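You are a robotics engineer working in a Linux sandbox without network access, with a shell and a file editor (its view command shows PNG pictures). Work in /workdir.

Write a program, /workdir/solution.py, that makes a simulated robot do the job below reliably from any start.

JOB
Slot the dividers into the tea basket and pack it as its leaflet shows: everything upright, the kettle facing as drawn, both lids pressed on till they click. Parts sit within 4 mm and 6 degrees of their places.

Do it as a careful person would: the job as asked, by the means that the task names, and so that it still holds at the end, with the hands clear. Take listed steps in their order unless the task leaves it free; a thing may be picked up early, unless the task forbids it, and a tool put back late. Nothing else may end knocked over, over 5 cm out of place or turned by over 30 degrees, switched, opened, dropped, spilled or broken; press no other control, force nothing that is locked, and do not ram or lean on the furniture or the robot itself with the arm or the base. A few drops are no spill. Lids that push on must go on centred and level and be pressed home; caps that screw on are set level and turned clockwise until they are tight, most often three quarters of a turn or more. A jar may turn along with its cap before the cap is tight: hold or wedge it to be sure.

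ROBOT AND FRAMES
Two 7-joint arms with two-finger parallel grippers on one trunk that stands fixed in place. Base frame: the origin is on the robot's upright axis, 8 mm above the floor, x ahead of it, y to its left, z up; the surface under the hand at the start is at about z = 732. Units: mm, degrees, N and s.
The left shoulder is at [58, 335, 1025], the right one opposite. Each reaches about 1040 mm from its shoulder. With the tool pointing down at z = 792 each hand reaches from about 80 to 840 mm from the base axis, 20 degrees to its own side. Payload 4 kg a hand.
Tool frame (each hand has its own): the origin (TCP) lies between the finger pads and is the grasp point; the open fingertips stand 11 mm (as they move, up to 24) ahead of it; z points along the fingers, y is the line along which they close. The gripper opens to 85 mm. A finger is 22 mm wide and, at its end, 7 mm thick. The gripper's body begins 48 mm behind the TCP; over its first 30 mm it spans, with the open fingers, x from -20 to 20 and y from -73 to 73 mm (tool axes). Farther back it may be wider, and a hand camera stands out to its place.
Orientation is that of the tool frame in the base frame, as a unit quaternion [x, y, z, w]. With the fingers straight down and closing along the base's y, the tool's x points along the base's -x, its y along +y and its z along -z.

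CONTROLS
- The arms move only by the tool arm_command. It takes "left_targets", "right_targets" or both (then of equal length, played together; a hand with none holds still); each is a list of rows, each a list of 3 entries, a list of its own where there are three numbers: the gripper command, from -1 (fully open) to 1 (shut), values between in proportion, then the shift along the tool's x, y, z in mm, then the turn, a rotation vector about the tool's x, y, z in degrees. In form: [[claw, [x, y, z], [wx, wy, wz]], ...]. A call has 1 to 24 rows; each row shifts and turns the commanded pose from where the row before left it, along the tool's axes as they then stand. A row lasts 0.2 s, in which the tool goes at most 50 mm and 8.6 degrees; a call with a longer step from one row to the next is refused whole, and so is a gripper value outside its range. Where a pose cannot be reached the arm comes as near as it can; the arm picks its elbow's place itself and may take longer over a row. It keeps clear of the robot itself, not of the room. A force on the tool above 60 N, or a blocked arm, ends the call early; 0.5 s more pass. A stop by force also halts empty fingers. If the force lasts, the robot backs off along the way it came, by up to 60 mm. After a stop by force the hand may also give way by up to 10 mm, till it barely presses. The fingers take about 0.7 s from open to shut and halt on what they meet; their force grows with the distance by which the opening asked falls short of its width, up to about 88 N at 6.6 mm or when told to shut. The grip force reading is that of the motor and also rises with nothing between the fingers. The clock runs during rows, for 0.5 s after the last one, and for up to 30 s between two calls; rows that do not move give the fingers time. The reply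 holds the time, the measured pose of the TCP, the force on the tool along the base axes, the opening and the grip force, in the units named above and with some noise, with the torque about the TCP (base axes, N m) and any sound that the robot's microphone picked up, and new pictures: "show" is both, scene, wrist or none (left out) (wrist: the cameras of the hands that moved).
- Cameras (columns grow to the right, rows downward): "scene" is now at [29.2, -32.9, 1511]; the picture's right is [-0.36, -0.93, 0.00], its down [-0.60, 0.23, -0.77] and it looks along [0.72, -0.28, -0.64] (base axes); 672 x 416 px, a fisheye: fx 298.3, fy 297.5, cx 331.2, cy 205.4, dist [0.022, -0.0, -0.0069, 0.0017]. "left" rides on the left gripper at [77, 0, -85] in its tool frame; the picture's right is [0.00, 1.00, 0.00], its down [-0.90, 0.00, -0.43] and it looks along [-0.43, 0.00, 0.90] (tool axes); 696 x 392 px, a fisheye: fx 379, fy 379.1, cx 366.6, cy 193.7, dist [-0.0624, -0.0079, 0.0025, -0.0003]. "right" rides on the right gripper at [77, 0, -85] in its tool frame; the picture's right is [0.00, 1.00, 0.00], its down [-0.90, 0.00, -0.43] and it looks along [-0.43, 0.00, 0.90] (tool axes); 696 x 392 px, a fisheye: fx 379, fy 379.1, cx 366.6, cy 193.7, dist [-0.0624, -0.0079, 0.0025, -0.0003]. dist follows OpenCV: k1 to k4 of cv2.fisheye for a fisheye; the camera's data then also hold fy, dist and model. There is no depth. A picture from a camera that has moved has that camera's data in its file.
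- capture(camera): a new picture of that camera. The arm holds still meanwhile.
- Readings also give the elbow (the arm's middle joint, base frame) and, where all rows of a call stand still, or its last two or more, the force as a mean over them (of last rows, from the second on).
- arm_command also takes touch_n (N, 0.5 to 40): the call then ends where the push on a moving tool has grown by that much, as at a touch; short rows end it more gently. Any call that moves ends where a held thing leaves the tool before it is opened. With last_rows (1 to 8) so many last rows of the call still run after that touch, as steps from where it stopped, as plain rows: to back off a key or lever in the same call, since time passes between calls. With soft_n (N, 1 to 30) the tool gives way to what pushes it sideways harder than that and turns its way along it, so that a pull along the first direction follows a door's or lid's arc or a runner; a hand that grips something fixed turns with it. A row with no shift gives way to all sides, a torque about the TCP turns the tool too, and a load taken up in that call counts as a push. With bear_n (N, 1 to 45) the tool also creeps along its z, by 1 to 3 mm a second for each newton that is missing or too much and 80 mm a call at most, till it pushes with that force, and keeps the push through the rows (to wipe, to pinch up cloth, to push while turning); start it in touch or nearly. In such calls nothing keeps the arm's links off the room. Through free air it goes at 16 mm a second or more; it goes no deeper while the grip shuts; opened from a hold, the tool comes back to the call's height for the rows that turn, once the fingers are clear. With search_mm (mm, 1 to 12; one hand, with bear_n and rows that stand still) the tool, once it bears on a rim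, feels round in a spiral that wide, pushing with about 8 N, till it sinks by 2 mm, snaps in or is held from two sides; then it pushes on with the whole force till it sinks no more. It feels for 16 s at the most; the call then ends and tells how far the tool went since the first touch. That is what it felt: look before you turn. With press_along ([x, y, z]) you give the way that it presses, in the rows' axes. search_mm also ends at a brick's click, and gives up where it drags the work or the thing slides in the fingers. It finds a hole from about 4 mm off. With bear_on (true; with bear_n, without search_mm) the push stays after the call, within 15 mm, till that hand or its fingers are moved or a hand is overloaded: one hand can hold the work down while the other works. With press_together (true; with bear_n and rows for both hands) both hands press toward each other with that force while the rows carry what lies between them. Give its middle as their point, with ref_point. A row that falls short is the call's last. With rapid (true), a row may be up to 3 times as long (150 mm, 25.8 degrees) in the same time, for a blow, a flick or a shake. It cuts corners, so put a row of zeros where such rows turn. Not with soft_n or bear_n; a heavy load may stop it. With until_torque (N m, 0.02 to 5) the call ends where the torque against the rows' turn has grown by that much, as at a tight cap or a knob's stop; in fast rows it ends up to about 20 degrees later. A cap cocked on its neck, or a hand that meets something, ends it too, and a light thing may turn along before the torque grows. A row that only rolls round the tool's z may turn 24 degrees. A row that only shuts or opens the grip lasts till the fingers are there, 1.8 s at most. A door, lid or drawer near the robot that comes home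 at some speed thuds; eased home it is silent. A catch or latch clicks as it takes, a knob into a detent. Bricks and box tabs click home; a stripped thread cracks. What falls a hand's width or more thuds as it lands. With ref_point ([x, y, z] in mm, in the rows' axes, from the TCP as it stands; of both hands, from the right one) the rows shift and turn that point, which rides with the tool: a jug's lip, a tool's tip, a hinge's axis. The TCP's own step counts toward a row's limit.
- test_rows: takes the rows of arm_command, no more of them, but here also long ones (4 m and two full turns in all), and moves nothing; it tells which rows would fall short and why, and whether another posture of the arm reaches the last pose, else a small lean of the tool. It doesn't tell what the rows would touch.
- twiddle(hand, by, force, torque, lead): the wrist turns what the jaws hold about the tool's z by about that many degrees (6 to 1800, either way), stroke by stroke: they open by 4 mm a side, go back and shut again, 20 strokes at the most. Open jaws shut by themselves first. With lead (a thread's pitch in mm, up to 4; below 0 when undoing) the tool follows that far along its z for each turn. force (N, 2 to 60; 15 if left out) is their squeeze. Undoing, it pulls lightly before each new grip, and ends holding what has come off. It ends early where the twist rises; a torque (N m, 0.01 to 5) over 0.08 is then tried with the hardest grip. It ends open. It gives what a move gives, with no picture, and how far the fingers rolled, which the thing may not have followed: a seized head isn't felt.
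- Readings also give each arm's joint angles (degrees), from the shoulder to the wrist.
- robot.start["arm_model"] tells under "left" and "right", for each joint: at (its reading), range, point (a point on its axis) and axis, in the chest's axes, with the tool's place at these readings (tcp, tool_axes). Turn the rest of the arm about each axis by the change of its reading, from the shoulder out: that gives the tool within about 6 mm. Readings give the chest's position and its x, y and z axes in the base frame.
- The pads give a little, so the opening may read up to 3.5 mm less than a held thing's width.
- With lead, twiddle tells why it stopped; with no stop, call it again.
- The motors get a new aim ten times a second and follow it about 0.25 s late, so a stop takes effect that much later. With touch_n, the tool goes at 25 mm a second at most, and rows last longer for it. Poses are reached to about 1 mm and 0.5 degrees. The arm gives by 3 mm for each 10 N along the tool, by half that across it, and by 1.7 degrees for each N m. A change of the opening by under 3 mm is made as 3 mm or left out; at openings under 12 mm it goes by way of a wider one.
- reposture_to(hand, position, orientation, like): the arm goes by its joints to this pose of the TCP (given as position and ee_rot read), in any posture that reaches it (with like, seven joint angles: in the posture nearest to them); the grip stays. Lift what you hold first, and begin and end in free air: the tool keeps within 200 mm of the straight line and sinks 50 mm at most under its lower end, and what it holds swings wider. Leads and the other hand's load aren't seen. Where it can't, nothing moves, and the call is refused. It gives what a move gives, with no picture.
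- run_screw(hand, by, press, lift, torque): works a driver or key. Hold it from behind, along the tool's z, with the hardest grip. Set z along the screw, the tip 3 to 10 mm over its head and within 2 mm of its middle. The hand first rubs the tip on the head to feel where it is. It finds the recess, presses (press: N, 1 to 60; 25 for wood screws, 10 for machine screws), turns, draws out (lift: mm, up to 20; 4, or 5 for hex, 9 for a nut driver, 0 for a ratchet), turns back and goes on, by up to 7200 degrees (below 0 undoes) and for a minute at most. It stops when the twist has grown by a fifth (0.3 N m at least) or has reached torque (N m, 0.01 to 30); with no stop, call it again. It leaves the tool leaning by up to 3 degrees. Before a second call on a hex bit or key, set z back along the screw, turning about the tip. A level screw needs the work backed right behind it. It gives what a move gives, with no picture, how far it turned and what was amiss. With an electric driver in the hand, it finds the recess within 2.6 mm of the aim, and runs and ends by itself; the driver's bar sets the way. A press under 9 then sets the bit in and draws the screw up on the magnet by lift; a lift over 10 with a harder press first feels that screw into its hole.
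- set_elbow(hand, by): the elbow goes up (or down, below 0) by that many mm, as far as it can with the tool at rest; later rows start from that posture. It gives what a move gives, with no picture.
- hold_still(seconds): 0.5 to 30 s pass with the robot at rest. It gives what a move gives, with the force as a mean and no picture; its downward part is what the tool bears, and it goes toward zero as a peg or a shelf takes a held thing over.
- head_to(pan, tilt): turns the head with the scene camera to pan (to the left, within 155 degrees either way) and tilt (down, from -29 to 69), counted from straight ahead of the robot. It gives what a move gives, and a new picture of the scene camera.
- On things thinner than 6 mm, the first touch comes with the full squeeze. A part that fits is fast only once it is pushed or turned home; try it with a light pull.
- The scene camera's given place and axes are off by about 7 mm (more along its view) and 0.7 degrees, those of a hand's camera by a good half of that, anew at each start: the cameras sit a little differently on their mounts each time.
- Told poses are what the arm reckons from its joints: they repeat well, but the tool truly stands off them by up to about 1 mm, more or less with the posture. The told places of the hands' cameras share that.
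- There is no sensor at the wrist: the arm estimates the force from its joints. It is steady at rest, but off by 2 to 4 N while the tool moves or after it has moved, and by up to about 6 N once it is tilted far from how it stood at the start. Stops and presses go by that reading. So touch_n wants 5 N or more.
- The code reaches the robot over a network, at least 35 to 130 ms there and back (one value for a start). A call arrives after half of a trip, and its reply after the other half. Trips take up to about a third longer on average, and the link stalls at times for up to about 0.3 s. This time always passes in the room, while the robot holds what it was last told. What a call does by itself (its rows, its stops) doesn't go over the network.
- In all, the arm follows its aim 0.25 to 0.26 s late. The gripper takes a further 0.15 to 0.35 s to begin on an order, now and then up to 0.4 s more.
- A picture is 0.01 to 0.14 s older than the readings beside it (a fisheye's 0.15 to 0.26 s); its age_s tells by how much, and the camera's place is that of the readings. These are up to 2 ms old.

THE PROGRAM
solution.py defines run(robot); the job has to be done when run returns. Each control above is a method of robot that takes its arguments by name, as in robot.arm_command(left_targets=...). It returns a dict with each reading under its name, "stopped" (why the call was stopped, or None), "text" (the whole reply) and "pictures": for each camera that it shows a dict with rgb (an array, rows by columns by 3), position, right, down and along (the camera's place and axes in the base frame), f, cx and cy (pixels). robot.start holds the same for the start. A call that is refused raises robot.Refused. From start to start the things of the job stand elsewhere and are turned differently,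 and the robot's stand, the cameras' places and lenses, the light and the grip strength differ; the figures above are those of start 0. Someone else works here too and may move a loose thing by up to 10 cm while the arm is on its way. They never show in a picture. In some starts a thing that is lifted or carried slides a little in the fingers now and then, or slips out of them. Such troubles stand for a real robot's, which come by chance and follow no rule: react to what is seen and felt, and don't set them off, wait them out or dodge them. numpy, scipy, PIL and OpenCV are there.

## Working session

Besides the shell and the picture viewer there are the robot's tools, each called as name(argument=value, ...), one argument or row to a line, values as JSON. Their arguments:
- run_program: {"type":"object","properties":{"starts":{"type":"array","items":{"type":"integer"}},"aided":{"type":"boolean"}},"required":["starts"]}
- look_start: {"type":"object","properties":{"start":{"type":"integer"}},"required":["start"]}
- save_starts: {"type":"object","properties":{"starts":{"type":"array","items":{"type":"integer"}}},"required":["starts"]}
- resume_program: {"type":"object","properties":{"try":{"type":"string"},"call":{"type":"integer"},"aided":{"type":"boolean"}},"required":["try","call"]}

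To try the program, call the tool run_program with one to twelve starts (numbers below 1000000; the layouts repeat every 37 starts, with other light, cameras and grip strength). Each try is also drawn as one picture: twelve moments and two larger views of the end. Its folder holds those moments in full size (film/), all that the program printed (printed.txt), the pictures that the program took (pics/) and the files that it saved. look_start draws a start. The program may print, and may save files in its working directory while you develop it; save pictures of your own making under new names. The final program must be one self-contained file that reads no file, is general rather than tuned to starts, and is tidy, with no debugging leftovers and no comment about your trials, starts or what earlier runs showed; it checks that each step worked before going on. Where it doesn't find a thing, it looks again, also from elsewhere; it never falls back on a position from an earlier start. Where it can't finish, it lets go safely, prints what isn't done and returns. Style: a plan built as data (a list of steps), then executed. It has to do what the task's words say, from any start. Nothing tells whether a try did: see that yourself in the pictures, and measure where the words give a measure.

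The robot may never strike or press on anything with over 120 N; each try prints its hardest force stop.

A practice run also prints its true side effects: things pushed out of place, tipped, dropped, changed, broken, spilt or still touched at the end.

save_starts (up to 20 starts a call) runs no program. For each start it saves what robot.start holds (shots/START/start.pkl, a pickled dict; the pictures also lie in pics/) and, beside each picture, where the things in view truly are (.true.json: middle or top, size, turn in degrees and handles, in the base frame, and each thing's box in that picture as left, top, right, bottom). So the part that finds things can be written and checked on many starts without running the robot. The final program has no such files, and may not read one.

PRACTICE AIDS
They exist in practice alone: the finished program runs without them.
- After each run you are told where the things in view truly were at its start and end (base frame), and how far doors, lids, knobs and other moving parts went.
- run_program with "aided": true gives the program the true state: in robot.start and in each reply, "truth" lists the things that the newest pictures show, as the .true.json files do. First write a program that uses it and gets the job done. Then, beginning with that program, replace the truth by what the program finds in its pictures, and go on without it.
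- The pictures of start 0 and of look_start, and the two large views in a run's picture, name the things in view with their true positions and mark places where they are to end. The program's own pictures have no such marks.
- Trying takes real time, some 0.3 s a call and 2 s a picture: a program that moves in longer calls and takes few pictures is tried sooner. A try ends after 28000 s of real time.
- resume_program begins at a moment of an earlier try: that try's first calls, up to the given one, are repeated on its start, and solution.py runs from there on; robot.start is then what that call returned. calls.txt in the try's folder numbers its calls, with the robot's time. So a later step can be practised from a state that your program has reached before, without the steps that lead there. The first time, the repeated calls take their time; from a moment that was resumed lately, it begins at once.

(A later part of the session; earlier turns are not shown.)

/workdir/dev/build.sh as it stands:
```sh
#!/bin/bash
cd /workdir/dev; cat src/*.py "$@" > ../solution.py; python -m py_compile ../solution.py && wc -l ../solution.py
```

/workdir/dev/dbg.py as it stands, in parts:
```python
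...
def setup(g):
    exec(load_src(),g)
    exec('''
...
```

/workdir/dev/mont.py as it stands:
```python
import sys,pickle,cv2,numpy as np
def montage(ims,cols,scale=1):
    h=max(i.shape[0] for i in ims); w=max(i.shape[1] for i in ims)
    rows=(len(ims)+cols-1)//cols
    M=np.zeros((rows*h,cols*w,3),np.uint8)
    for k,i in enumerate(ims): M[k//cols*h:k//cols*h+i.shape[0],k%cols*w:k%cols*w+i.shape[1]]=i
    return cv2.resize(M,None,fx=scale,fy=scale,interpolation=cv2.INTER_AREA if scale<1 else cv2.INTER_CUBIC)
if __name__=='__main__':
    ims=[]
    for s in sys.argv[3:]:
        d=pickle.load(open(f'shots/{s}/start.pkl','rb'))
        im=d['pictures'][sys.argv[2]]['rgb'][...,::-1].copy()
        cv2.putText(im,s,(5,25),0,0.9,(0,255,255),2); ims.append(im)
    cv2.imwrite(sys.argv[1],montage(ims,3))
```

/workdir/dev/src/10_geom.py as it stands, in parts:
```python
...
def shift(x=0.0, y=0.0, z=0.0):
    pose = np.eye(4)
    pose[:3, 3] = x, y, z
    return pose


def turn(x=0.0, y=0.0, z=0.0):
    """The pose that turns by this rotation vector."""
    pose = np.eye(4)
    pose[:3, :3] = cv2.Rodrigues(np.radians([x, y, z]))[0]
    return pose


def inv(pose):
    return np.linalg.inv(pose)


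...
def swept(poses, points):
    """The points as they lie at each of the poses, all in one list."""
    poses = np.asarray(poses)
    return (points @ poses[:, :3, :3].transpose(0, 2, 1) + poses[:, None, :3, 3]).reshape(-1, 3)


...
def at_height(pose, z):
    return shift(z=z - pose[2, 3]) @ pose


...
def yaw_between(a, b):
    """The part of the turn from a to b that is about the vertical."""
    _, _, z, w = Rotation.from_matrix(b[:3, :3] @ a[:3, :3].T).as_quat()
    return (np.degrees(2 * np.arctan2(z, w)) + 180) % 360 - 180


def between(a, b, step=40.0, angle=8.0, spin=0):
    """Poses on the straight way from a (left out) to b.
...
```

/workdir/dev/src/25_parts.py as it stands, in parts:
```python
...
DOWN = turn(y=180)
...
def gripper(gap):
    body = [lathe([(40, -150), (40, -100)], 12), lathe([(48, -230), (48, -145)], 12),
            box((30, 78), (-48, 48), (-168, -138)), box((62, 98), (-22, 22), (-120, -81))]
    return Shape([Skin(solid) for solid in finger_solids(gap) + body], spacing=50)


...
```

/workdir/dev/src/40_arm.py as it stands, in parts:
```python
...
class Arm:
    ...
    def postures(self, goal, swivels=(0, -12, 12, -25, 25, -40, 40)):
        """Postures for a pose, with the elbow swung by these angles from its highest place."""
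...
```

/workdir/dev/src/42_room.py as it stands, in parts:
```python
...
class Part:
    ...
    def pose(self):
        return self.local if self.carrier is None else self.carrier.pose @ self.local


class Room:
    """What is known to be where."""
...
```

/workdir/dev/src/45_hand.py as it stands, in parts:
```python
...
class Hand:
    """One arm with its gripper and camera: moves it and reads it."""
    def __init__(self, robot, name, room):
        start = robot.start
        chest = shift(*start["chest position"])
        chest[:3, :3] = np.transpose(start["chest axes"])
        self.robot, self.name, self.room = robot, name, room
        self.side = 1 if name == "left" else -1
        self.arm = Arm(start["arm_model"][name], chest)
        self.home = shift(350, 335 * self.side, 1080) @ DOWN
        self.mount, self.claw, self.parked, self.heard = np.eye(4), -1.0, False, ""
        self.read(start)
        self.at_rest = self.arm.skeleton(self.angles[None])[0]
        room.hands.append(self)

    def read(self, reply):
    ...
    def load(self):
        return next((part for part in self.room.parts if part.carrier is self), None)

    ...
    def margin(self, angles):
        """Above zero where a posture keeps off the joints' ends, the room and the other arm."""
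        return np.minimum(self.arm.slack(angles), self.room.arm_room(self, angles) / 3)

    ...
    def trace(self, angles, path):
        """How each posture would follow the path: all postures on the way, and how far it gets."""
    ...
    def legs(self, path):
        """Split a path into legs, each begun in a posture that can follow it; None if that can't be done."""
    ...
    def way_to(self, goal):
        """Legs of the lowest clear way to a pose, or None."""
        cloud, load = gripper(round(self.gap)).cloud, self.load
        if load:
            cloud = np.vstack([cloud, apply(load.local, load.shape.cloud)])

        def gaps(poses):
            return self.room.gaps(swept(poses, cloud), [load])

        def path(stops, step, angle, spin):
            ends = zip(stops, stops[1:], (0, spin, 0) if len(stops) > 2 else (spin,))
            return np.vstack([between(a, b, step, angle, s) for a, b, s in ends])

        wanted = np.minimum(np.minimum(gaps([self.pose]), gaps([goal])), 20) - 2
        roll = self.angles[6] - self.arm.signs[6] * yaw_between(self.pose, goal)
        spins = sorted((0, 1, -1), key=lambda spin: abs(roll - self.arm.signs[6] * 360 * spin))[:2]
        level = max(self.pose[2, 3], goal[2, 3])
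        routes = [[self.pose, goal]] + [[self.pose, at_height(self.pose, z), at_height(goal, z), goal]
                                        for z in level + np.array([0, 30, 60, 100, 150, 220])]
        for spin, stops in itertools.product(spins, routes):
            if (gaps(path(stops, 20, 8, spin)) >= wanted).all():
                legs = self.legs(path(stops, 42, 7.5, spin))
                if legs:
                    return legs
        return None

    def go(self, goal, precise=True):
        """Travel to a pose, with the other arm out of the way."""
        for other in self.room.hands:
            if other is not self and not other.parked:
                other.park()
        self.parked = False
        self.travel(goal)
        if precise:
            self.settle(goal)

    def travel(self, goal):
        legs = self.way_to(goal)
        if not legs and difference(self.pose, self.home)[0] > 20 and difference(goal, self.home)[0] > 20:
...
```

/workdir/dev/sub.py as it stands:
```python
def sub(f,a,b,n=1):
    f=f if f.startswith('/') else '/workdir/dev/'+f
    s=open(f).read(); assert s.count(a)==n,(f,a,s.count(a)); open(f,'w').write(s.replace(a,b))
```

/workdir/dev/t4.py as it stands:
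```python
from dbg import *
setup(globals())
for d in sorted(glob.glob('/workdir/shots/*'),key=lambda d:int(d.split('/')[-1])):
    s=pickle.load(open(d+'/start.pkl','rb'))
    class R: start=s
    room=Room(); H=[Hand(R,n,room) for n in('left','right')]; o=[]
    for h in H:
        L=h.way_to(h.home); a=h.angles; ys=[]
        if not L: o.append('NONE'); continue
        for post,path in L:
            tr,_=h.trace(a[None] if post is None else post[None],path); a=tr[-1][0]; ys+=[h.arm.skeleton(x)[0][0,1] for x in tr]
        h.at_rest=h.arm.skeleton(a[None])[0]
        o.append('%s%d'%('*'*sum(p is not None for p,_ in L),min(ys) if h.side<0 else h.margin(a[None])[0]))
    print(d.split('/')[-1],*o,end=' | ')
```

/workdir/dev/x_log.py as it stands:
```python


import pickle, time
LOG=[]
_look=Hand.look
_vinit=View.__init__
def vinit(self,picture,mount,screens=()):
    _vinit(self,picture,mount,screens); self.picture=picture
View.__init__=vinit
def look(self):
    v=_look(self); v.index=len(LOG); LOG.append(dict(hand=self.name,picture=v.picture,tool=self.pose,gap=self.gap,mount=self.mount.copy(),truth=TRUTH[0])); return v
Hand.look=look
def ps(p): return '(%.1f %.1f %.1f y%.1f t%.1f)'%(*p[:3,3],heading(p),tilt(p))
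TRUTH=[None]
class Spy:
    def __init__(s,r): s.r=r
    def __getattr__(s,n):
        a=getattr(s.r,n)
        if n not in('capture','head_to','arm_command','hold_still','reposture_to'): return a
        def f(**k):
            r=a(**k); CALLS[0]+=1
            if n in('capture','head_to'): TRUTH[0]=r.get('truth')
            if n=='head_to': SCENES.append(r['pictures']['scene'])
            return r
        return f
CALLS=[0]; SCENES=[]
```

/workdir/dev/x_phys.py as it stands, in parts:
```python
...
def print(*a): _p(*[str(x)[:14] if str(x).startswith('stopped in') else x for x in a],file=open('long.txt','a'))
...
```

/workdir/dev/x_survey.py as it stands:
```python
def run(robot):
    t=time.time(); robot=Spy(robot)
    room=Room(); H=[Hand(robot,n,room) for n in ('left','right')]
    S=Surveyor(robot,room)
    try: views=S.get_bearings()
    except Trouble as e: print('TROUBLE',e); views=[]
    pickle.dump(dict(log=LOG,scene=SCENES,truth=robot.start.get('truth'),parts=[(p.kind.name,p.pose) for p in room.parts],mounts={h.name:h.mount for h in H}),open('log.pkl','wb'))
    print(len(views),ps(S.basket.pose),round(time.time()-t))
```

```bash
cd /workdir/dev; python - <<'EOF'
from sub import sub
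sub('src/45_hand.py',"shift(350, 335 * self.side, 1080) @ DOWN","shift(370, 335 * self.side, 1070) @ turn(z=45 * self.side) @ DOWN")
EOF
python t4.py
```

```text
0 31 -375 | 1 33 *-350 | 2 24 *-369 | 3 24 -394 | 4 25 -351 | 5 25 -374 | 6 25 *-349 | 7 25 *-347 | 8 25 -382 | 9 32 *-358 | 10 26 -355 | 11 24 NONE | 12 25 -346 | 13 25 -356 | 14 25 -387 | 15 24 -360 | 16 25 -353 | 17 25 -339 | 19 24 *-375 | 20 25 -411 | 21 24 -345 | 22 26 *-361 | 23 25 -388 | 24 25 -362 | 25 25 *-359 | 26 25 -381 | 27 27 -395 | 28 25 *-353 | 29 25 *-364 | 30 25 *-426 | 31 32 -339 | 32 26 *-359 | 33 27 -379 | 34 26 -376 | 35 25 *-428 | 36 30 -372 | 55 25 *-414 | 
```

```bash
cd /workdir/dev; cat > t6.py <<'EOF'
from dbg import *
setup(globals())
s=pickle.load(open('/workdir/shots/11/start.pkl','rb'))
class R: start=s
room=Room(); H=[Hand(R,n,room) for n in('left','right')]; h=H[1]
print(h.angles,h.pose[:3,3],h.margin(h.angles[None]))
for spin in (0,1,-1):
    path=between(h.pose,h.home,42,7.5,spin); st=np.vstack([h.angles,h.arm.postures(h.pose)])
    tr,re=h.trace(st,path); print(spin,len(path),re,h.margin(st), room.gaps(swept(path,gripper(85).cloud)), h.legs(path) is not None)
print(st.round())
EOF
python t6.py
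```

```text
[  32.4   21.5   68.3   91.1  -20.1   81.2 -142.4] [ 449.5 -436.9 1054.5] [1.47]
0 6 [1 0 0 0 6 1 6 3] [  1.47  -3.45 -13.66   1.63 -17.29   1.64 -36.29   1.64] [25.   15.85] False
1 42 [42 42 20 42  0 42  0 42] [  1.47  -3.45 -13.66   1.63 -17.29   1.64 -36.29   1.64] [25.   -4.02] True
-1 54 [ 2  0  0  0 48  2 50  4] [  1.47  -3.45 -13.66   1.63 -17.29   1.64 -36.29   1.64] [25.    0.76] False
[[  32.   22.   68.   91.  -20.   81. -142.]
 [ -15.   13.    0.   90.   -0.   77. -164.]
 [ -42.   17.  -36.   89.   10.   78. -175.]
 [  13.   15.   37.   90.   -9.   78. -155.]
 [ -57.   24.  -61.   88.   21.   81.  175.]
 [  30.   20.   63.   91.  -18.   80. -145.]
 [ -63.   32.  -78.   88.   31.   86.  164.]
 [  37.   28.   82.   91.  -28.   85. -134.]]
```

```bash
cd /workdir/dev; python - <<'EOF'
s=open('src/45_hand.py').read()
a=s.index("        def path(stops, step, angle, spin):"); b=s.index("    def go(self")
s=s[:a]+'''        wanted = np.minimum(np.minimum(gaps([self.pose]), gaps([goal])), 20) - 2
        for stops, spins in self.routes(goal):
            coarse, fine = (np.vstack([between(a, b, step, 7.5, spin) for a, b, spin in zip(stops, stops[1:], spins)])
                            for step in (42, 20))
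            legs = (gaps(fine) >= wanted).all() and self.legs(coarse)
            if legs:
                return legs
        return None

    def routes(self, goal):
        """Stops on ways to a pose, simple and low ones first, with the whole turns to add between them."""
        roll = self.angles[6] - self.arm.signs[6] * yaw_between(self.pose, goal)
        spins = sorted((0, 1, -1), key=lambda spin: abs(roll - self.arm.signs[6] * 360 * spin))[:2]
        levels = max(self.pose[2, 3], goal[2, 3]) + np.array([0, 30, 60, 100, 150, 220])
        for spin in spins:
            yield [self.pose, goal], [spin]
            for z in levels:
                yield [self.pose, at_height(self.pose, z), at_height(goal, z), goal], [0, spin, 0]
        for spin, z in itertools.product(spins, levels[::2]):
            start, end = at_height(self.pose, z), at_height(goal, z)
            across = shift(*(end - start)[:3, 3])
            yield [self.pose, start, across @ start, end, goal], [0, 0, spin, 0]
            yield [self.pose, start, inv(across) @ end, end, goal], [0, spin, 0, 0]

'''+s[b:]
open('src/45_hand.py','w').write(s)
EOF
python t4.py | tr '|' '\n' | grep -E "NONE|^ 11"; ./build.sh x_log.py x_survey.py
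```

```text
 11 24 *-306 
1197 ../solution.py
```

run_program(
  starts=[0,3,5,6,8,10,14,23,27,31],
  aided=true,
)

```text
start 0: the program ran to its end; ended at 67 s after 47 calls; force stops 0; side effects: none; picture: runs/015_start0/film.png
truly, at the start (base frame, mm): purple tea basket middle [635.0, -23.0, 770.0], turned -80.0 degrees; short yellow divider middle [525.0, 392.0, 769.0], turned 10.0 degrees; notched blue divider middle [531.0, 359.0, 769.0], turned 10.0 degrees; short yellow divider middle [537.0, 325.0, 769.0], turned 10.0 degrees; plain white divider middle [543.0, 292.0, 769.0], turned 10.0 degrees; small travel kettle middle [615.0, 221.0, 802.0], turned -80.0 degrees; small tea glass middle [746.0, -266.0, 784.0], turned 166.0 degrees; small fluted cup middle [683.0, -523.0, 758.0], turned 6.0 degrees; small tea glass middle [769.0, -349.0, 784.0], turned 100.0 degrees; small fluted cup middle [660.0, -334.0, 775.0], turned -99.0 degrees; square sugar tub middle [532.0, -462.0, 771.0], turned -42.0 degrees; blue tissue pack middle [434.0, -132.0, 777.0], turned -21.0 degrees; black kettle lid middle [413.0, 195.0, 757.0], turned 100.0 degrees; pink tub lid middle [478.0, -321.0, 745.0], turned -162.0 degrees; wooden packing board middle [598.0, -14.0, 736.0], turned -80.0 degrees; divider stand middle [534.0, 342.0, 750.0], turned -80.0 degrees
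truly, at the end (base frame, mm): purple tea basket middle [635.0, -23.0, 770.0], turned -80.0 degrees; short yellow divider middle [525.0, 392.0, 769.0], turned 10.0 degrees; notched blue divider middle [531.0, 359.0, 769.0], turned 10.0 degrees; short yellow divider middle [537.0, 325.0, 769.0], turned 10.0 degrees; plain white divider middle [543.0, 292.0, 769.0], turned 10.0 degrees; small travel kettle middle [615.0, 221.0, 802.0], turned -80.0 degrees; small tea glass middle [746.0, -266.0, 784.0], turned 166.0 degrees; small fluted cup middle [683.0, -523.0, 758.0], turned 6.0 degrees; small tea glass middle [769.0, -349.0, 784.0], turned 100.0 degrees; small fluted cup middle [660.0, -334.0, 775.0], turned -99.0 degrees; square sugar tub middle [532.0, -462.0, 771.0], turned -42.0 degrees; blue tissue pack middle [434.0, -132.0, 777.0], turned -21.0 degrees; black kettle lid middle [413.0, 195.0, 757.0], turned 100.0 degrees; pink tub lid middle [478.0, -321.0, 745.0], turned -162.0 degrees; divider stand middle [534.0, 342.0, 750.0], turned -80.0 degrees; chrome thumb nut middle [568.0, 519.0, 740.0], turned 100.0 degrees
14 (634.7 -22.8 741.2 y-79.9 t0.0) 62

start 3: the program ran to its end; ended at 69 s after 48 calls; force stops 0; side effects: none; picture: runs/015_start3/film.png
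truly, at the start (base frame, mm): purple tea basket middle [597.0, -20.0, 781.0], turned -99.0 degrees; short yellow divider middle [622.0, 421.0, 781.0], turned -11.0 degrees; notched blue divider middle [616.0, 388.0, 781.0], turned -11.0 degrees; short yellow divider middle [609.0, 354.0, 781.0], turned -11.0 degrees; plain white divider middle [602.0, 321.0, 781.0], turned -11.0 degrees; small travel kettle middle [644.0, 228.0, 814.0], turned -101.0 degrees; small tea glass middle [609.0, -266.0, 795.0], turned -44.0 degrees; small fluted cup middle [516.0, -293.0, 786.0], turned -114.0 degrees; small tea glass middle [662.0, -371.0, 780.0], turned 126.0 degrees; small fluted cup middle [460.0, -404.0, 786.0], turned -112.0 degrees; square sugar tub middle [363.0, -255.0, 783.0], turned 50.0 degrees; blue tissue pack middle [305.0, -82.0, 757.0], turned -99.0 degrees; black kettle lid middle [404.0, 45.0, 769.0], turned 19.0 degrees; pink tub lid middle [309.0, -335.0, 758.0], turned -150.0 degrees; wooden packing board middle [541.0, 16.0, 748.0], turned -101.0 degrees; tea basket leaflet middle [843.0, -229.0, 876.0], turned -108.0 degrees
truly, at the end (base frame, mm): purple tea basket middle [597.0, -20.0, 781.0], turned -99.0 degrees; short yellow divider middle [622.0, 421.0, 781.0], turned -11.0 degrees; notched blue divider middle [616.0, 388.0, 781.0], turned -11.0 degrees; short yellow divider middle [609.0, 354.0, 781.0], turned -11.0 degrees; plain white divider middle [602.0, 321.0, 781.0], turned -11.0 degrees; small travel kettle middle [644.0, 228.0, 814.0], turned -101.0 degrees; small tea glass middle [609.0, -266.0, 795.0], turned -44.0 degrees; small fluted cup middle [516.0, -293.0, 786.0], turned -114.0 degrees; small tea glass middle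 [662.0, -371.0, 780.0], turned 126.0 degrees; small fluted cup middle [460.0, -404.0, 786.0], turned -112.0 degrees; square sugar tub middle [363.0, -255.0, 783.0], turned 50.0 degrees; blue tissue pack middle [305.0, -82.0, 757.0], turned -99.0 degrees; black kettle lid middle [404.0, 45.0, 769.0], turned 19.0 degrees; pink tub lid middle [309.0, -335.0, 758.0], turned -150.0 degrees; divider stand middle [612.0, 371.0, 762.0], turned -101.0 degrees
13 (597.5 -19.4 752.6 y-99.1 t0.0) 65

start 5: the program ran to its end; ended at 61 s after 47 calls; force stops 0; side effects: none; picture: runs/015_start5/film.png
truly, at the start (base frame, mm): purple tea basket middle [632.0, 17.0, 769.0], turned -76.0 degrees; short yellow divider middle [495.0, 424.0, 769.0], turned 14.0 degrees; notched blue divider middle [504.0, 391.0, 769.0], turned 14.0 degrees; short yellow divider middle [512.0, 358.0, 769.0], turned 14.0 degrees; plain white divider middle [520.0, 325.0, 769.0], turned 14.0 degrees; small travel kettle middle [597.0, 259.0, 801.0], turned -76.0 degrees; small tea glass middle [781.0, -193.0, 783.0], turned -173.0 degrees; small fluted cup middle [804.0, -278.0, 774.0], turned -81.0 degrees; small tea glass middle [843.0, -443.0, 755.0], turned 3.0 degrees; small fluted cup middle [701.0, -381.0, 774.0], turned -161.0 degrees; square sugar tub middle [448.0, -275.0, 754.0], turned 0.0 degrees; blue tissue pack middle [464.0, 57.0, 781.0], turned -71.0 degrees; black kettle lid middle [382.0, 191.0, 756.0], turned -66.0 degrees; pink tub lid middle [610.0, -379.0, 747.0], turned 42.0 degrees; wooden packing board middle [595.0, 23.0, 736.0], turned -76.0 degrees; divider stand middle [508.0, 374.0, 750.0], turned -76.0 degrees
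truly, at the end (base frame, mm): purple tea basket middle [632.0, 17.0, 769.0], turned -76.0 degrees; short yellow divider middle [495.0, 424.0, 769.0], turned 14.0 degrees; notched blue divider middle [504.0, 391.0, 769.0], turned 14.0 degrees; short yellow divider middle [512.0, 358.0, 769.0], turned 14.0 degrees; plain white divider middle [520.0, 325.0, 769.0], turned 14.0 degrees; small travel kettle middle [597.0, 259.0, 801.0], turned -76.0 degrees; small tea glass middle [781.0, -193.0, 783.0], turned -173.0 degrees; small fluted cup middle [804.0, -278.0, 774.0], turned -81.0 degrees; small tea glass middle [843.0, -443.0, 755.0], turned 3.0 degrees; small fluted cup middle [701.0, -381.0, 774.0], turned -161.0 degrees; square sugar tub middle [448.0, -275.0, 754.0], turned 0.0 degrees; blue tissue pack middle [464.0, 57.0, 781.0], turned -71.0 degrees; black kettle lid middle [382.0, 191.0, 756.0], turned -66.0 degrees; pink tub lid middle [610.0, -379.0, 747.0], turned 42.0 degrees; divider stand middle [508.0, 374.0, 750.0], turned -76.0 degrees; chrome thumb nut middle [552.0, 522.0, 740.0], turned 103.0 degrees
14 (631.5 17.3 740.8 y-75.9 t0.0) 62

start 6: the program ran to its end; ended at 86 s after 53 calls; force stops 0; side effects: none; picture: runs/015_start6/film.png
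truly, at the start (base frame, mm): purple tea basket middle [520.0, -18.0, 783.0], turned -99.0 degrees; short yellow divider middle [549.0, 410.0, 782.0], turned -9.0 degrees; notched blue divider middle [544.0, 376.0, 782.0], turned -9.0 degrees; short yellow divider middle [539.0, 343.0, 782.0], turned -9.0 degrees; plain white divider middle [534.0, 309.0, 782.0], turned -9.0 degrees; small travel kettle middle [580.0, 218.0, 815.0], turned -99.0 degrees; small tea glass middle [558.0, -267.0, 797.0], turned 81.0 degrees; small fluted cup middle [460.0, -252.0, 787.0], turned 81.0 degrees; small tea glass middle [521.0, -351.0, 797.0], turned -87.0 degrees; small fluted cup middle [444.0, -356.0, 787.0], turned 81.0 degrees; square sugar tub middle [239.0, -267.0, 768.0], turned -75.0 degrees; blue tissue pack middle [361.0, 78.0, 794.0], turned 131.0 degrees; black kettle lid middle [392.0, 231.0, 770.0], turned 1.0 degrees; pink tub lid middle [368.0, -425.0, 759.0], turned 178.0 degrees; divider stand middle [541.0, 360.0, 763.0], turned -99.0 degrees; wooden packing board middle [488.0, 2.0, 749.0], turned -99.0 degrees
truly, at the end (base frame, mm): purple tea basket middle [520.0, -18.0, 783.0], turned -99.0 degrees; short yellow divider middle [549.0, 410.0, 782.0], turned -9.0 degrees; notched blue divider middle [544.0, 376.0, 782.0], turned -9.0 degrees; short yellow divider middle [539.0, 343.0, 782.0], turned -9.0 degrees; plain white divider middle [534.0, 309.0, 782.0], turned -9.0 degrees; small travel kettle middle [580.0, 218.0, 815.0], turned -99.0 degrees; small tea glass middle [558.0, -267.0, 797.0], turned 81.0 degrees; small fluted cup middle [460.0, -252.0, 787.0], turned 81.0 degrees; small tea glass middle [521.0, -351.0, 797.0], turned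 -87.0 degrees; small fluted cup middle [444.0, -356.0, 787.0], turned 81.0 degrees; square sugar tub middle [239.0, -267.0, 768.0], turned -75.0 degrees; blue tissue pack middle [361.0, 78.0, 794.0], turned 131.0 degrees; black kettle lid middle [392.0, 231.0, 770.0], turned 1.0 degrees; pink tub lid middle [368.0, -425.0, 759.0], turned 178.0 degrees; divider stand middle [541.0, 360.0, 763.0], turned -99.0 degrees; tea basket leaflet middle [779.0, -233.0, 877.0], turned -96.0 degrees
14 (519.9 -19.5 754.1 y-98.6 t0.0) 76

start 8: the program ran to its end; ended at 69 s after 49 calls; force stops 0; side effects: none; picture: runs/015_start8/film.png
truly, at the start (base frame, mm): purple tea basket middle [542.0, 48.0, 779.0], turned -85.0 degrees; short yellow divider middle [470.0, 472.0, 779.0], turned 5.0 degrees; notched blue divider middle [473.0, 438.0, 779.0], turned 5.0 degrees; short yellow divider middle [476.0, 404.0, 779.0], turned 5.0 degrees; plain white divider middle [479.0, 370.0, 779.0], turned 5.0 degrees; small travel kettle middle [545.0, 293.0, 811.0], turned -85.0 degrees; small tea glass middle [577.0, -450.0, 765.0], turned 27.0 degrees; small fluted cup middle [682.0, -254.0, 784.0], turned -105.0 degrees; small tea glass middle [632.0, -435.0, 765.0], turned -1.0 degrees; small fluted cup middle [547.0, -297.0, 784.0], turned 95.0 degrees; square sugar tub middle [486.0, -187.0, 781.0], turned -33.0 degrees; blue tissue pack middle [379.0, -263.0, 791.0], turned -94.0 degrees; black kettle lid middle [362.0, -16.0, 767.0], turned 168.0 degrees; pink tub lid middle [398.0, -342.0, 757.0], turned -153.0 degrees; wooden packing board middle [506.0, 60.0, 746.0], turned -85.0 degrees; divider stand middle [475.0, 421.0, 760.0], turned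 -85.0 degrees
truly, at the end (base frame, mm): purple tea basket middle [542.0, 48.0, 779.0], turned -85.0 degrees; short yellow divider middle [470.0, 472.0, 779.0], turned 5.0 degrees; notched blue divider middle [473.0, 438.0, 779.0], turned 5.0 degrees; short yellow divider middle [476.0, 404.0, 779.0], turned 5.0 degrees; plain white divider middle [479.0, 370.0, 779.0], turned 5.0 degrees; small travel kettle middle [545.0, 293.0, 811.0], turned -85.0 degrees; small tea glass middle [577.0, -450.0, 765.0], turned 27.0 degrees; small fluted cup middle [682.0, -254.0, 784.0], turned -105.0 degrees; small tea glass middle [632.0, -435.0, 765.0], turned -1.0 degrees; small fluted cup middle [547.0, -297.0, 784.0], turned 95.0 degrees; square sugar tub middle [486.0, -187.0, 781.0], turned -33.0 degrees; blue tissue pack middle [379.0, -263.0, 791.0], turned -94.0 degrees; black kettle lid middle [362.0, -16.0, 767.0], turned 168.0 degrees; pink tub lid middle [398.0, -342.0, 757.0], turned -153.0 degrees; divider stand middle [475.0, 421.0, 760.0], turned -85.0 degrees; chrome thumb nut middle [536.0, 578.0, 750.0], turned 94.0 degrees
14 (542.8 48.2 751.0 y-84.9 t0.0) 67

start 10: the program ran to its end; ended at 61 s after 47 calls; force stops 0; side effects: none; picture: runs/015_start10/film.png
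truly, at the start (base frame, mm): purple tea basket middle [649.0, -15.0, 782.0], turned -83.0 degrees; short yellow divider middle [566.0, 406.0, 782.0], turned 7.0 degrees; notched blue divider middle [570.0, 372.0, 782.0], turned 7.0 degrees; short yellow divider middle [574.0, 339.0, 782.0], turned 7.0 degrees; plain white divider middle [577.0, 305.0, 782.0], turned 7.0 degrees; small travel kettle middle [646.0, 229.0, 814.0], turned -83.0 degrees; small tea glass middle [794.0, -226.0, 796.0], turned 170.0 degrees; small fluted cup middle [705.0, -230.0, 787.0], turned -67.0 degrees; small tea glass middle [732.0, -512.0, 768.0], turned -170.0 degrees; small fluted cup middle [751.0, -327.0, 787.0], turned 4.0 degrees; square sugar tub middle [454.0, -7.0, 784.0], turned 159.0 degrees; blue tissue pack middle [439.0, -387.0, 758.0], turned -89.0 degrees; black kettle lid middle [445.0, 135.0, 770.0], turned -171.0 degrees; pink tub lid middle [593.0, -394.0, 760.0], turned 119.0 degrees; divider stand middle [572.0, 355.0, 763.0], turned -83.0 degrees; wooden packing board middle [613.0, -4.0, 749.0], turned -83.0 degrees
truly, at the end (base frame, mm): purple tea basket middle [649.0, -15.0, 782.0], turned -83.0 degrees; short yellow divider middle [566.0, 406.0, 782.0], turned 7.0 degrees; notched blue divider middle [570.0, 372.0, 782.0], turned 7.0 degrees; short yellow divider middle [574.0, 339.0, 782.0], turned 7.0 degrees; plain white divider middle [577.0, 305.0, 782.0], turned 7.0 degrees; small travel kettle middle [646.0, 229.0, 814.0], turned -83.0 degrees; small tea glass middle [794.0, -226.0, 796.0], turned 170.0 degrees; small fluted cup middle [705.0, -230.0, 787.0], turned -67.0 degrees; small tea glass middle [732.0, -512.0, 768.0], turned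 -170.0 degrees; small fluted cup middle [751.0, -327.0, 787.0], turned 4.0 degrees; square sugar tub middle [454.0, -7.0, 784.0], turned 159.0 degrees; blue tissue pack middle [439.0, -387.0, 758.0], turned -89.0 degrees; black kettle lid middle [445.0, 135.0, 770.0], turned -171.0 degrees; pink tub lid middle [593.0, -394.0, 760.0], turned 119.0 degrees; divider stand middle [572.0, 355.0, 763.0], turned -83.0 degrees; chrome thumb nut middle [621.0, 498.0, 753.0], turned 97.0 degrees
14 (650.1 -16.2 754.7 y-83.5 t0.0) 63

start 14: the program ran to its end; ended at 71 s after 51 calls; force stops 0; side effects: none; picture: runs/015_start14/film.png
truly, at the start (base frame, mm): purple tea basket middle [623.0, 52.0, 769.0], turned -89.0 degrees; short yellow divider middle [582.0, 479.0, 769.0], turned 1.0 degrees; notched blue divider middle [582.0, 445.0, 769.0], turned 1.0 degrees; short yellow divider middle [583.0, 411.0, 769.0], turned 1.0 degrees; plain white divider middle [583.0, 377.0, 769.0], turned 1.0 degrees; small travel kettle middle [643.0, 295.0, 801.0], turned -89.0 degrees; small tea glass middle [682.0, -211.0, 783.0], turned 178.0 degrees; small fluted cup middle [601.0, -189.0, 774.0], turned 91.0 degrees; small tea glass middle [702.0, -292.0, 783.0], turned 91.0 degrees; small fluted cup middle [693.0, -441.0, 757.0], turned -173.0 degrees; square sugar tub middle [447.0, -10.0, 771.0], turned -145.0 degrees; blue tissue pack middle [369.0, 116.0, 745.0], turned -81.0 degrees; black kettle lid middle [417.0, 380.0, 756.0], turned -177.0 degrees; pink tub lid middle [417.0, -275.0, 743.0], turned 167.0 degrees; wooden packing board middle [587.0, 66.0, 736.0], turned -89.0 degrees; divider stand middle [582.0, 428.0, 750.0], turned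 -89.0 degrees
truly, at the end (base frame, mm): purple tea basket middle [623.0, 52.0, 769.0], turned -89.0 degrees; short yellow divider middle [582.0, 479.0, 769.0], turned 1.0 degrees; notched blue divider middle [582.0, 445.0, 769.0], turned 1.0 degrees; short yellow divider middle [583.0, 411.0, 769.0], turned 1.0 degrees; plain white divider middle [583.0, 377.0, 769.0], turned 1.0 degrees; small travel kettle middle [643.0, 295.0, 801.0], turned -89.0 degrees; small tea glass middle [682.0, -211.0, 783.0], turned 178.0 degrees; small fluted cup middle [601.0, -189.0, 774.0], turned 91.0 degrees; small tea glass middle [702.0, -292.0, 783.0], turned 91.0 degrees; small fluted cup middle [693.0, -441.0, 757.0], turned -173.0 degrees; square sugar tub middle [447.0, -10.0, 771.0], turned -145.0 degrees; blue tissue pack middle [369.0, 116.0, 745.0], turned -81.0 degrees; black kettle lid middle [417.0, 380.0, 756.0], turned -177.0 degrees; pink tub lid middle [417.0, -275.0, 743.0], turned 167.0 degrees; divider stand middle [582.0, 428.0, 750.0], turned -89.0 degrees
14 (622.5 51.8 740.3 y-89.2 t0.0) 58

start 23: the program ran to its end; ended at 67 s after 45 calls; force stops 0; side effects: none; picture: runs/015_start23/film.png
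truly, at the start (base frame, mm): purple tea basket middle [563.0, 7.0, 787.0], turned -100.0 degrees; short yellow divider middle [605.0, 435.0, 786.0], turned -10.0 degrees; notched blue divider middle [599.0, 401.0, 786.0], turned -10.0 degrees; short yellow divider middle [593.0, 368.0, 786.0], turned -10.0 degrees; plain white divider middle [587.0, 334.0, 786.0], turned -10.0 degrees; small travel kettle middle [630.0, 242.0, 819.0], turned -100.0 degrees; small tea glass middle [577.0, -286.0, 801.0], turned 100.0 degrees; small fluted cup middle [495.0, -224.0, 791.0], turned 80.0 degrees; small tea glass middle [604.0, -507.0, 773.0], turned 2.0 degrees; small fluted cup middle [463.0, -385.0, 791.0], turned 137.0 degrees; square sugar tub middle [247.0, -306.0, 772.0], turned 66.0 degrees; blue tissue pack middle [416.0, -258.0, 798.0], turned 175.0 degrees; black kettle lid middle [479.0, 281.0, 774.0], turned 159.0 degrees; pink tub lid middle [326.0, -231.0, 765.0], turned -93.0 degrees; wooden packing board middle [531.0, 28.0, 753.0], turned -100.0 degrees; divider stand middle [596.0, 385.0, 767.0], turned -100.0 degrees
truly, at the end (base frame, mm): purple tea basket middle [563.0, 7.0, 787.0], turned -100.0 degrees; short yellow divider middle [605.0, 435.0, 786.0], turned -10.0 degrees; notched blue divider middle [599.0, 401.0, 786.0], turned -10.0 degrees; short yellow divider middle [593.0, 368.0, 786.0], turned -10.0 degrees; plain white divider middle [587.0, 334.0, 786.0], turned -10.0 degrees; small travel kettle middle [630.0, 242.0, 819.0], turned -100.0 degrees; small tea glass middle [577.0, -286.0, 801.0], turned 100.0 degrees; small fluted cup middle [495.0, -224.0, 791.0], turned 80.0 degrees; small tea glass middle [604.0, -507.0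, 773.0], turned 2.0 degrees; small fluted cup middle [463.0, -385.0, 791.0], turned 137.0 degrees; square sugar tub middle [247.0, -306.0, 772.0], turned 66.0 degrees; blue tissue pack middle [416.0, -258.0, 798.0], turned 175.0 degrees; black kettle lid middle [479.0, 281.0, 774.0], turned 159.0 degrees; pink tub lid middle [326.0, -231.0, 765.0], turned -93.0 degrees; divider stand middle [596.0, 385.0, 767.0], turned -100.0 degrees; tea basket leaflet middle [814.0, -238.0, 881.0], turned -93.0 degrees
13 (562.8 7.7 758.5 y-100.2 t0.0) 58

start 27: the program ran to its end; ended at 65 s after 47 calls; force stops 0; side effects: none; picture: runs/015_start27/film.png
truly, at the start (base frame, mm): purple tea basket middle [659.0, 10.0, 771.0], turned 106.0 degrees; short yellow divider middle [482.0, 416.0, 771.0], turned 14.0 degrees; notched blue divider middle [490.0, 383.0, 771.0], turned 14.0 degrees; short yellow divider middle [499.0, 350.0, 771.0], turned 14.0 degrees; plain white divider middle [507.0, 317.0, 771.0], turned 14.0 degrees; small travel kettle middle [584.0, 251.0, 804.0], turned -76.0 degrees; small tea glass middle [818.0, -277.0, 785.0], turned -84.0 degrees; small fluted cup middle [666.0, -248.0, 776.0], turned -58.0 degrees; small tea glass middle [780.0, -377.0, 785.0], turned 96.0 degrees; small fluted cup middle [700.0, -395.0, 776.0], turned -49.0 degrees; square sugar tub middle [449.0, -67.0, 773.0], turned 92.0 degrees; blue tissue pack middle [345.0, 85.0, 747.0], turned 88.0 degrees; black kettle lid middle [407.0, 195.0, 759.0], turned 5.0 degrees; pink tub lid middle [543.0, -232.0, 750.0], turned -162.0 degrees; divider stand middle [495.0, 367.0, 752.0], turned -76.0 degrees; wooden packing board middle [583.0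, 16.0, 738.0], turned -76.0 degrees
truly, at the end (base frame, mm): purple tea basket middle [659.0, 10.0, 771.0], turned 106.0 degrees; short yellow divider middle [482.0, 416.0, 771.0], turned 14.0 degrees; notched blue divider middle [490.0, 383.0, 771.0], turned 14.0 degrees; short yellow divider middle [499.0, 350.0, 771.0], turned 14.0 degrees; plain white divider middle [507.0, 317.0, 771.0], turned 14.0 degrees; small travel kettle middle [584.0, 251.0, 804.0], turned -76.0 degrees; small tea glass middle [818.0, -277.0, 785.0], turned -84.0 degrees; small fluted cup middle [666.0, -248.0, 776.0], turned -58.0 degrees; small tea glass middle [780.0, -377.0, 785.0], turned 96.0 degrees; small fluted cup middle [700.0, -395.0, 776.0], turned -49.0 degrees; square sugar tub middle [449.0, -67.0, 773.0], turned 92.0 degrees; blue tissue pack middle [345.0, 85.0, 747.0], turned 88.0 degrees; black kettle lid middle [407.0, 195.0, 759.0], turned 5.0 degrees; pink tub lid middle [543.0, -232.0, 750.0], turned -162.0 degrees; divider stand middle [495.0, 367.0, 752.0], turned -76.0 degrees; chrome thumb nut middle [517.0, 546.0, 742.0], turned 104.0 degrees
14 (659.1 10.3 742.7 y-74.3 t0.0) 62

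start 31: the program ran to its end; ended at 80 s after 49 calls; force stops 0; side effects: none; picture: runs/015_start31/film.png
truly, at the start (base frame, mm): purple tea basket middle [672.0, 33.0, 782.0], turned -77.0 degrees; short yellow divider middle [521.0, 429.0, 782.0], turned 13.0 degrees; notched blue divider middle [528.0, 396.0, 782.0], turned 13.0 degrees; short yellow divider middle [536.0, 363.0, 782.0], turned 13.0 degrees; plain white divider middle [543.0, 330.0, 782.0], turned 13.0 degrees; small travel kettle middle [620.0, 262.0, 814.0], turned -77.0 degrees; small tea glass middle [799.0, -164.0, 796.0], turned -106.0 degrees; small fluted cup middle [820.0, -275.0, 787.0], turned -120.0 degrees; small tea glass middle [842.0, -439.0, 768.0], turned 13.0 degrees; small fluted cup middle [733.0, -474.0, 770.0], turned 4.0 degrees; square sugar tub middle [493.0, -254.0, 779.0], turned -62.0 degrees; blue tissue pack middle [654.0, -264.0, 794.0], turned -37.0 degrees; black kettle lid middle [429.0, 189.0, 770.0], turned -126.0 degrees; pink tub lid middle [566.0, -430.0, 757.0], turned 20.0 degrees; divider stand middle [532.0, 380.0, 763.0], turned -77.0 degrees; wooden packing board middle [613.0, 27.0, 749.0], turned -77.0 degrees
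truly, at the end (base frame, mm): purple tea basket middle [672.0, 33.0, 782.0], turned -77.0 degrees; short yellow divider middle [521.0, 429.0, 782.0], turned 13.0 degrees; notched blue divider middle [528.0, 396.0, 782.0], turned 13.0 degrees; short yellow divider middle [536.0, 363.0, 782.0], turned 13.0 degrees; plain white divider middle [543.0, 330.0, 782.0], turned 13.0 degrees; small travel kettle middle [620.0, 262.0, 814.0], turned -77.0 degrees; small tea glass middle [799.0, -164.0, 796.0], turned -106.0 degrees; small fluted cup middle [820.0, -275.0, 787.0], turned -120.0 degrees; small tea glass middle [842.0, -439.0, 768.0], turned 13.0 degrees; small fluted cup middle [733.0, -474.0, 770.0], turned 4.0 degrees; square sugar tub middle [493.0, -254.0, 779.0], turned -62.0 degrees; blue tissue pack middle [654.0, -264.0, 794.0], turned -37.0 degrees; black kettle lid middle [429.0, 189.0, 770.0], turned -126.0 degrees; pink tub lid middle [566.0, -430.0, 757.0], turned 20.0 degrees; divider stand middle [532.0, 380.0, 763.0], turned -77.0 degrees; chrome thumb nut middle [620.0, 522.0, 753.0], turned 99.0 degrees
14 (671.4 34.0 753.1 y-76.7 t0.0) 69
```

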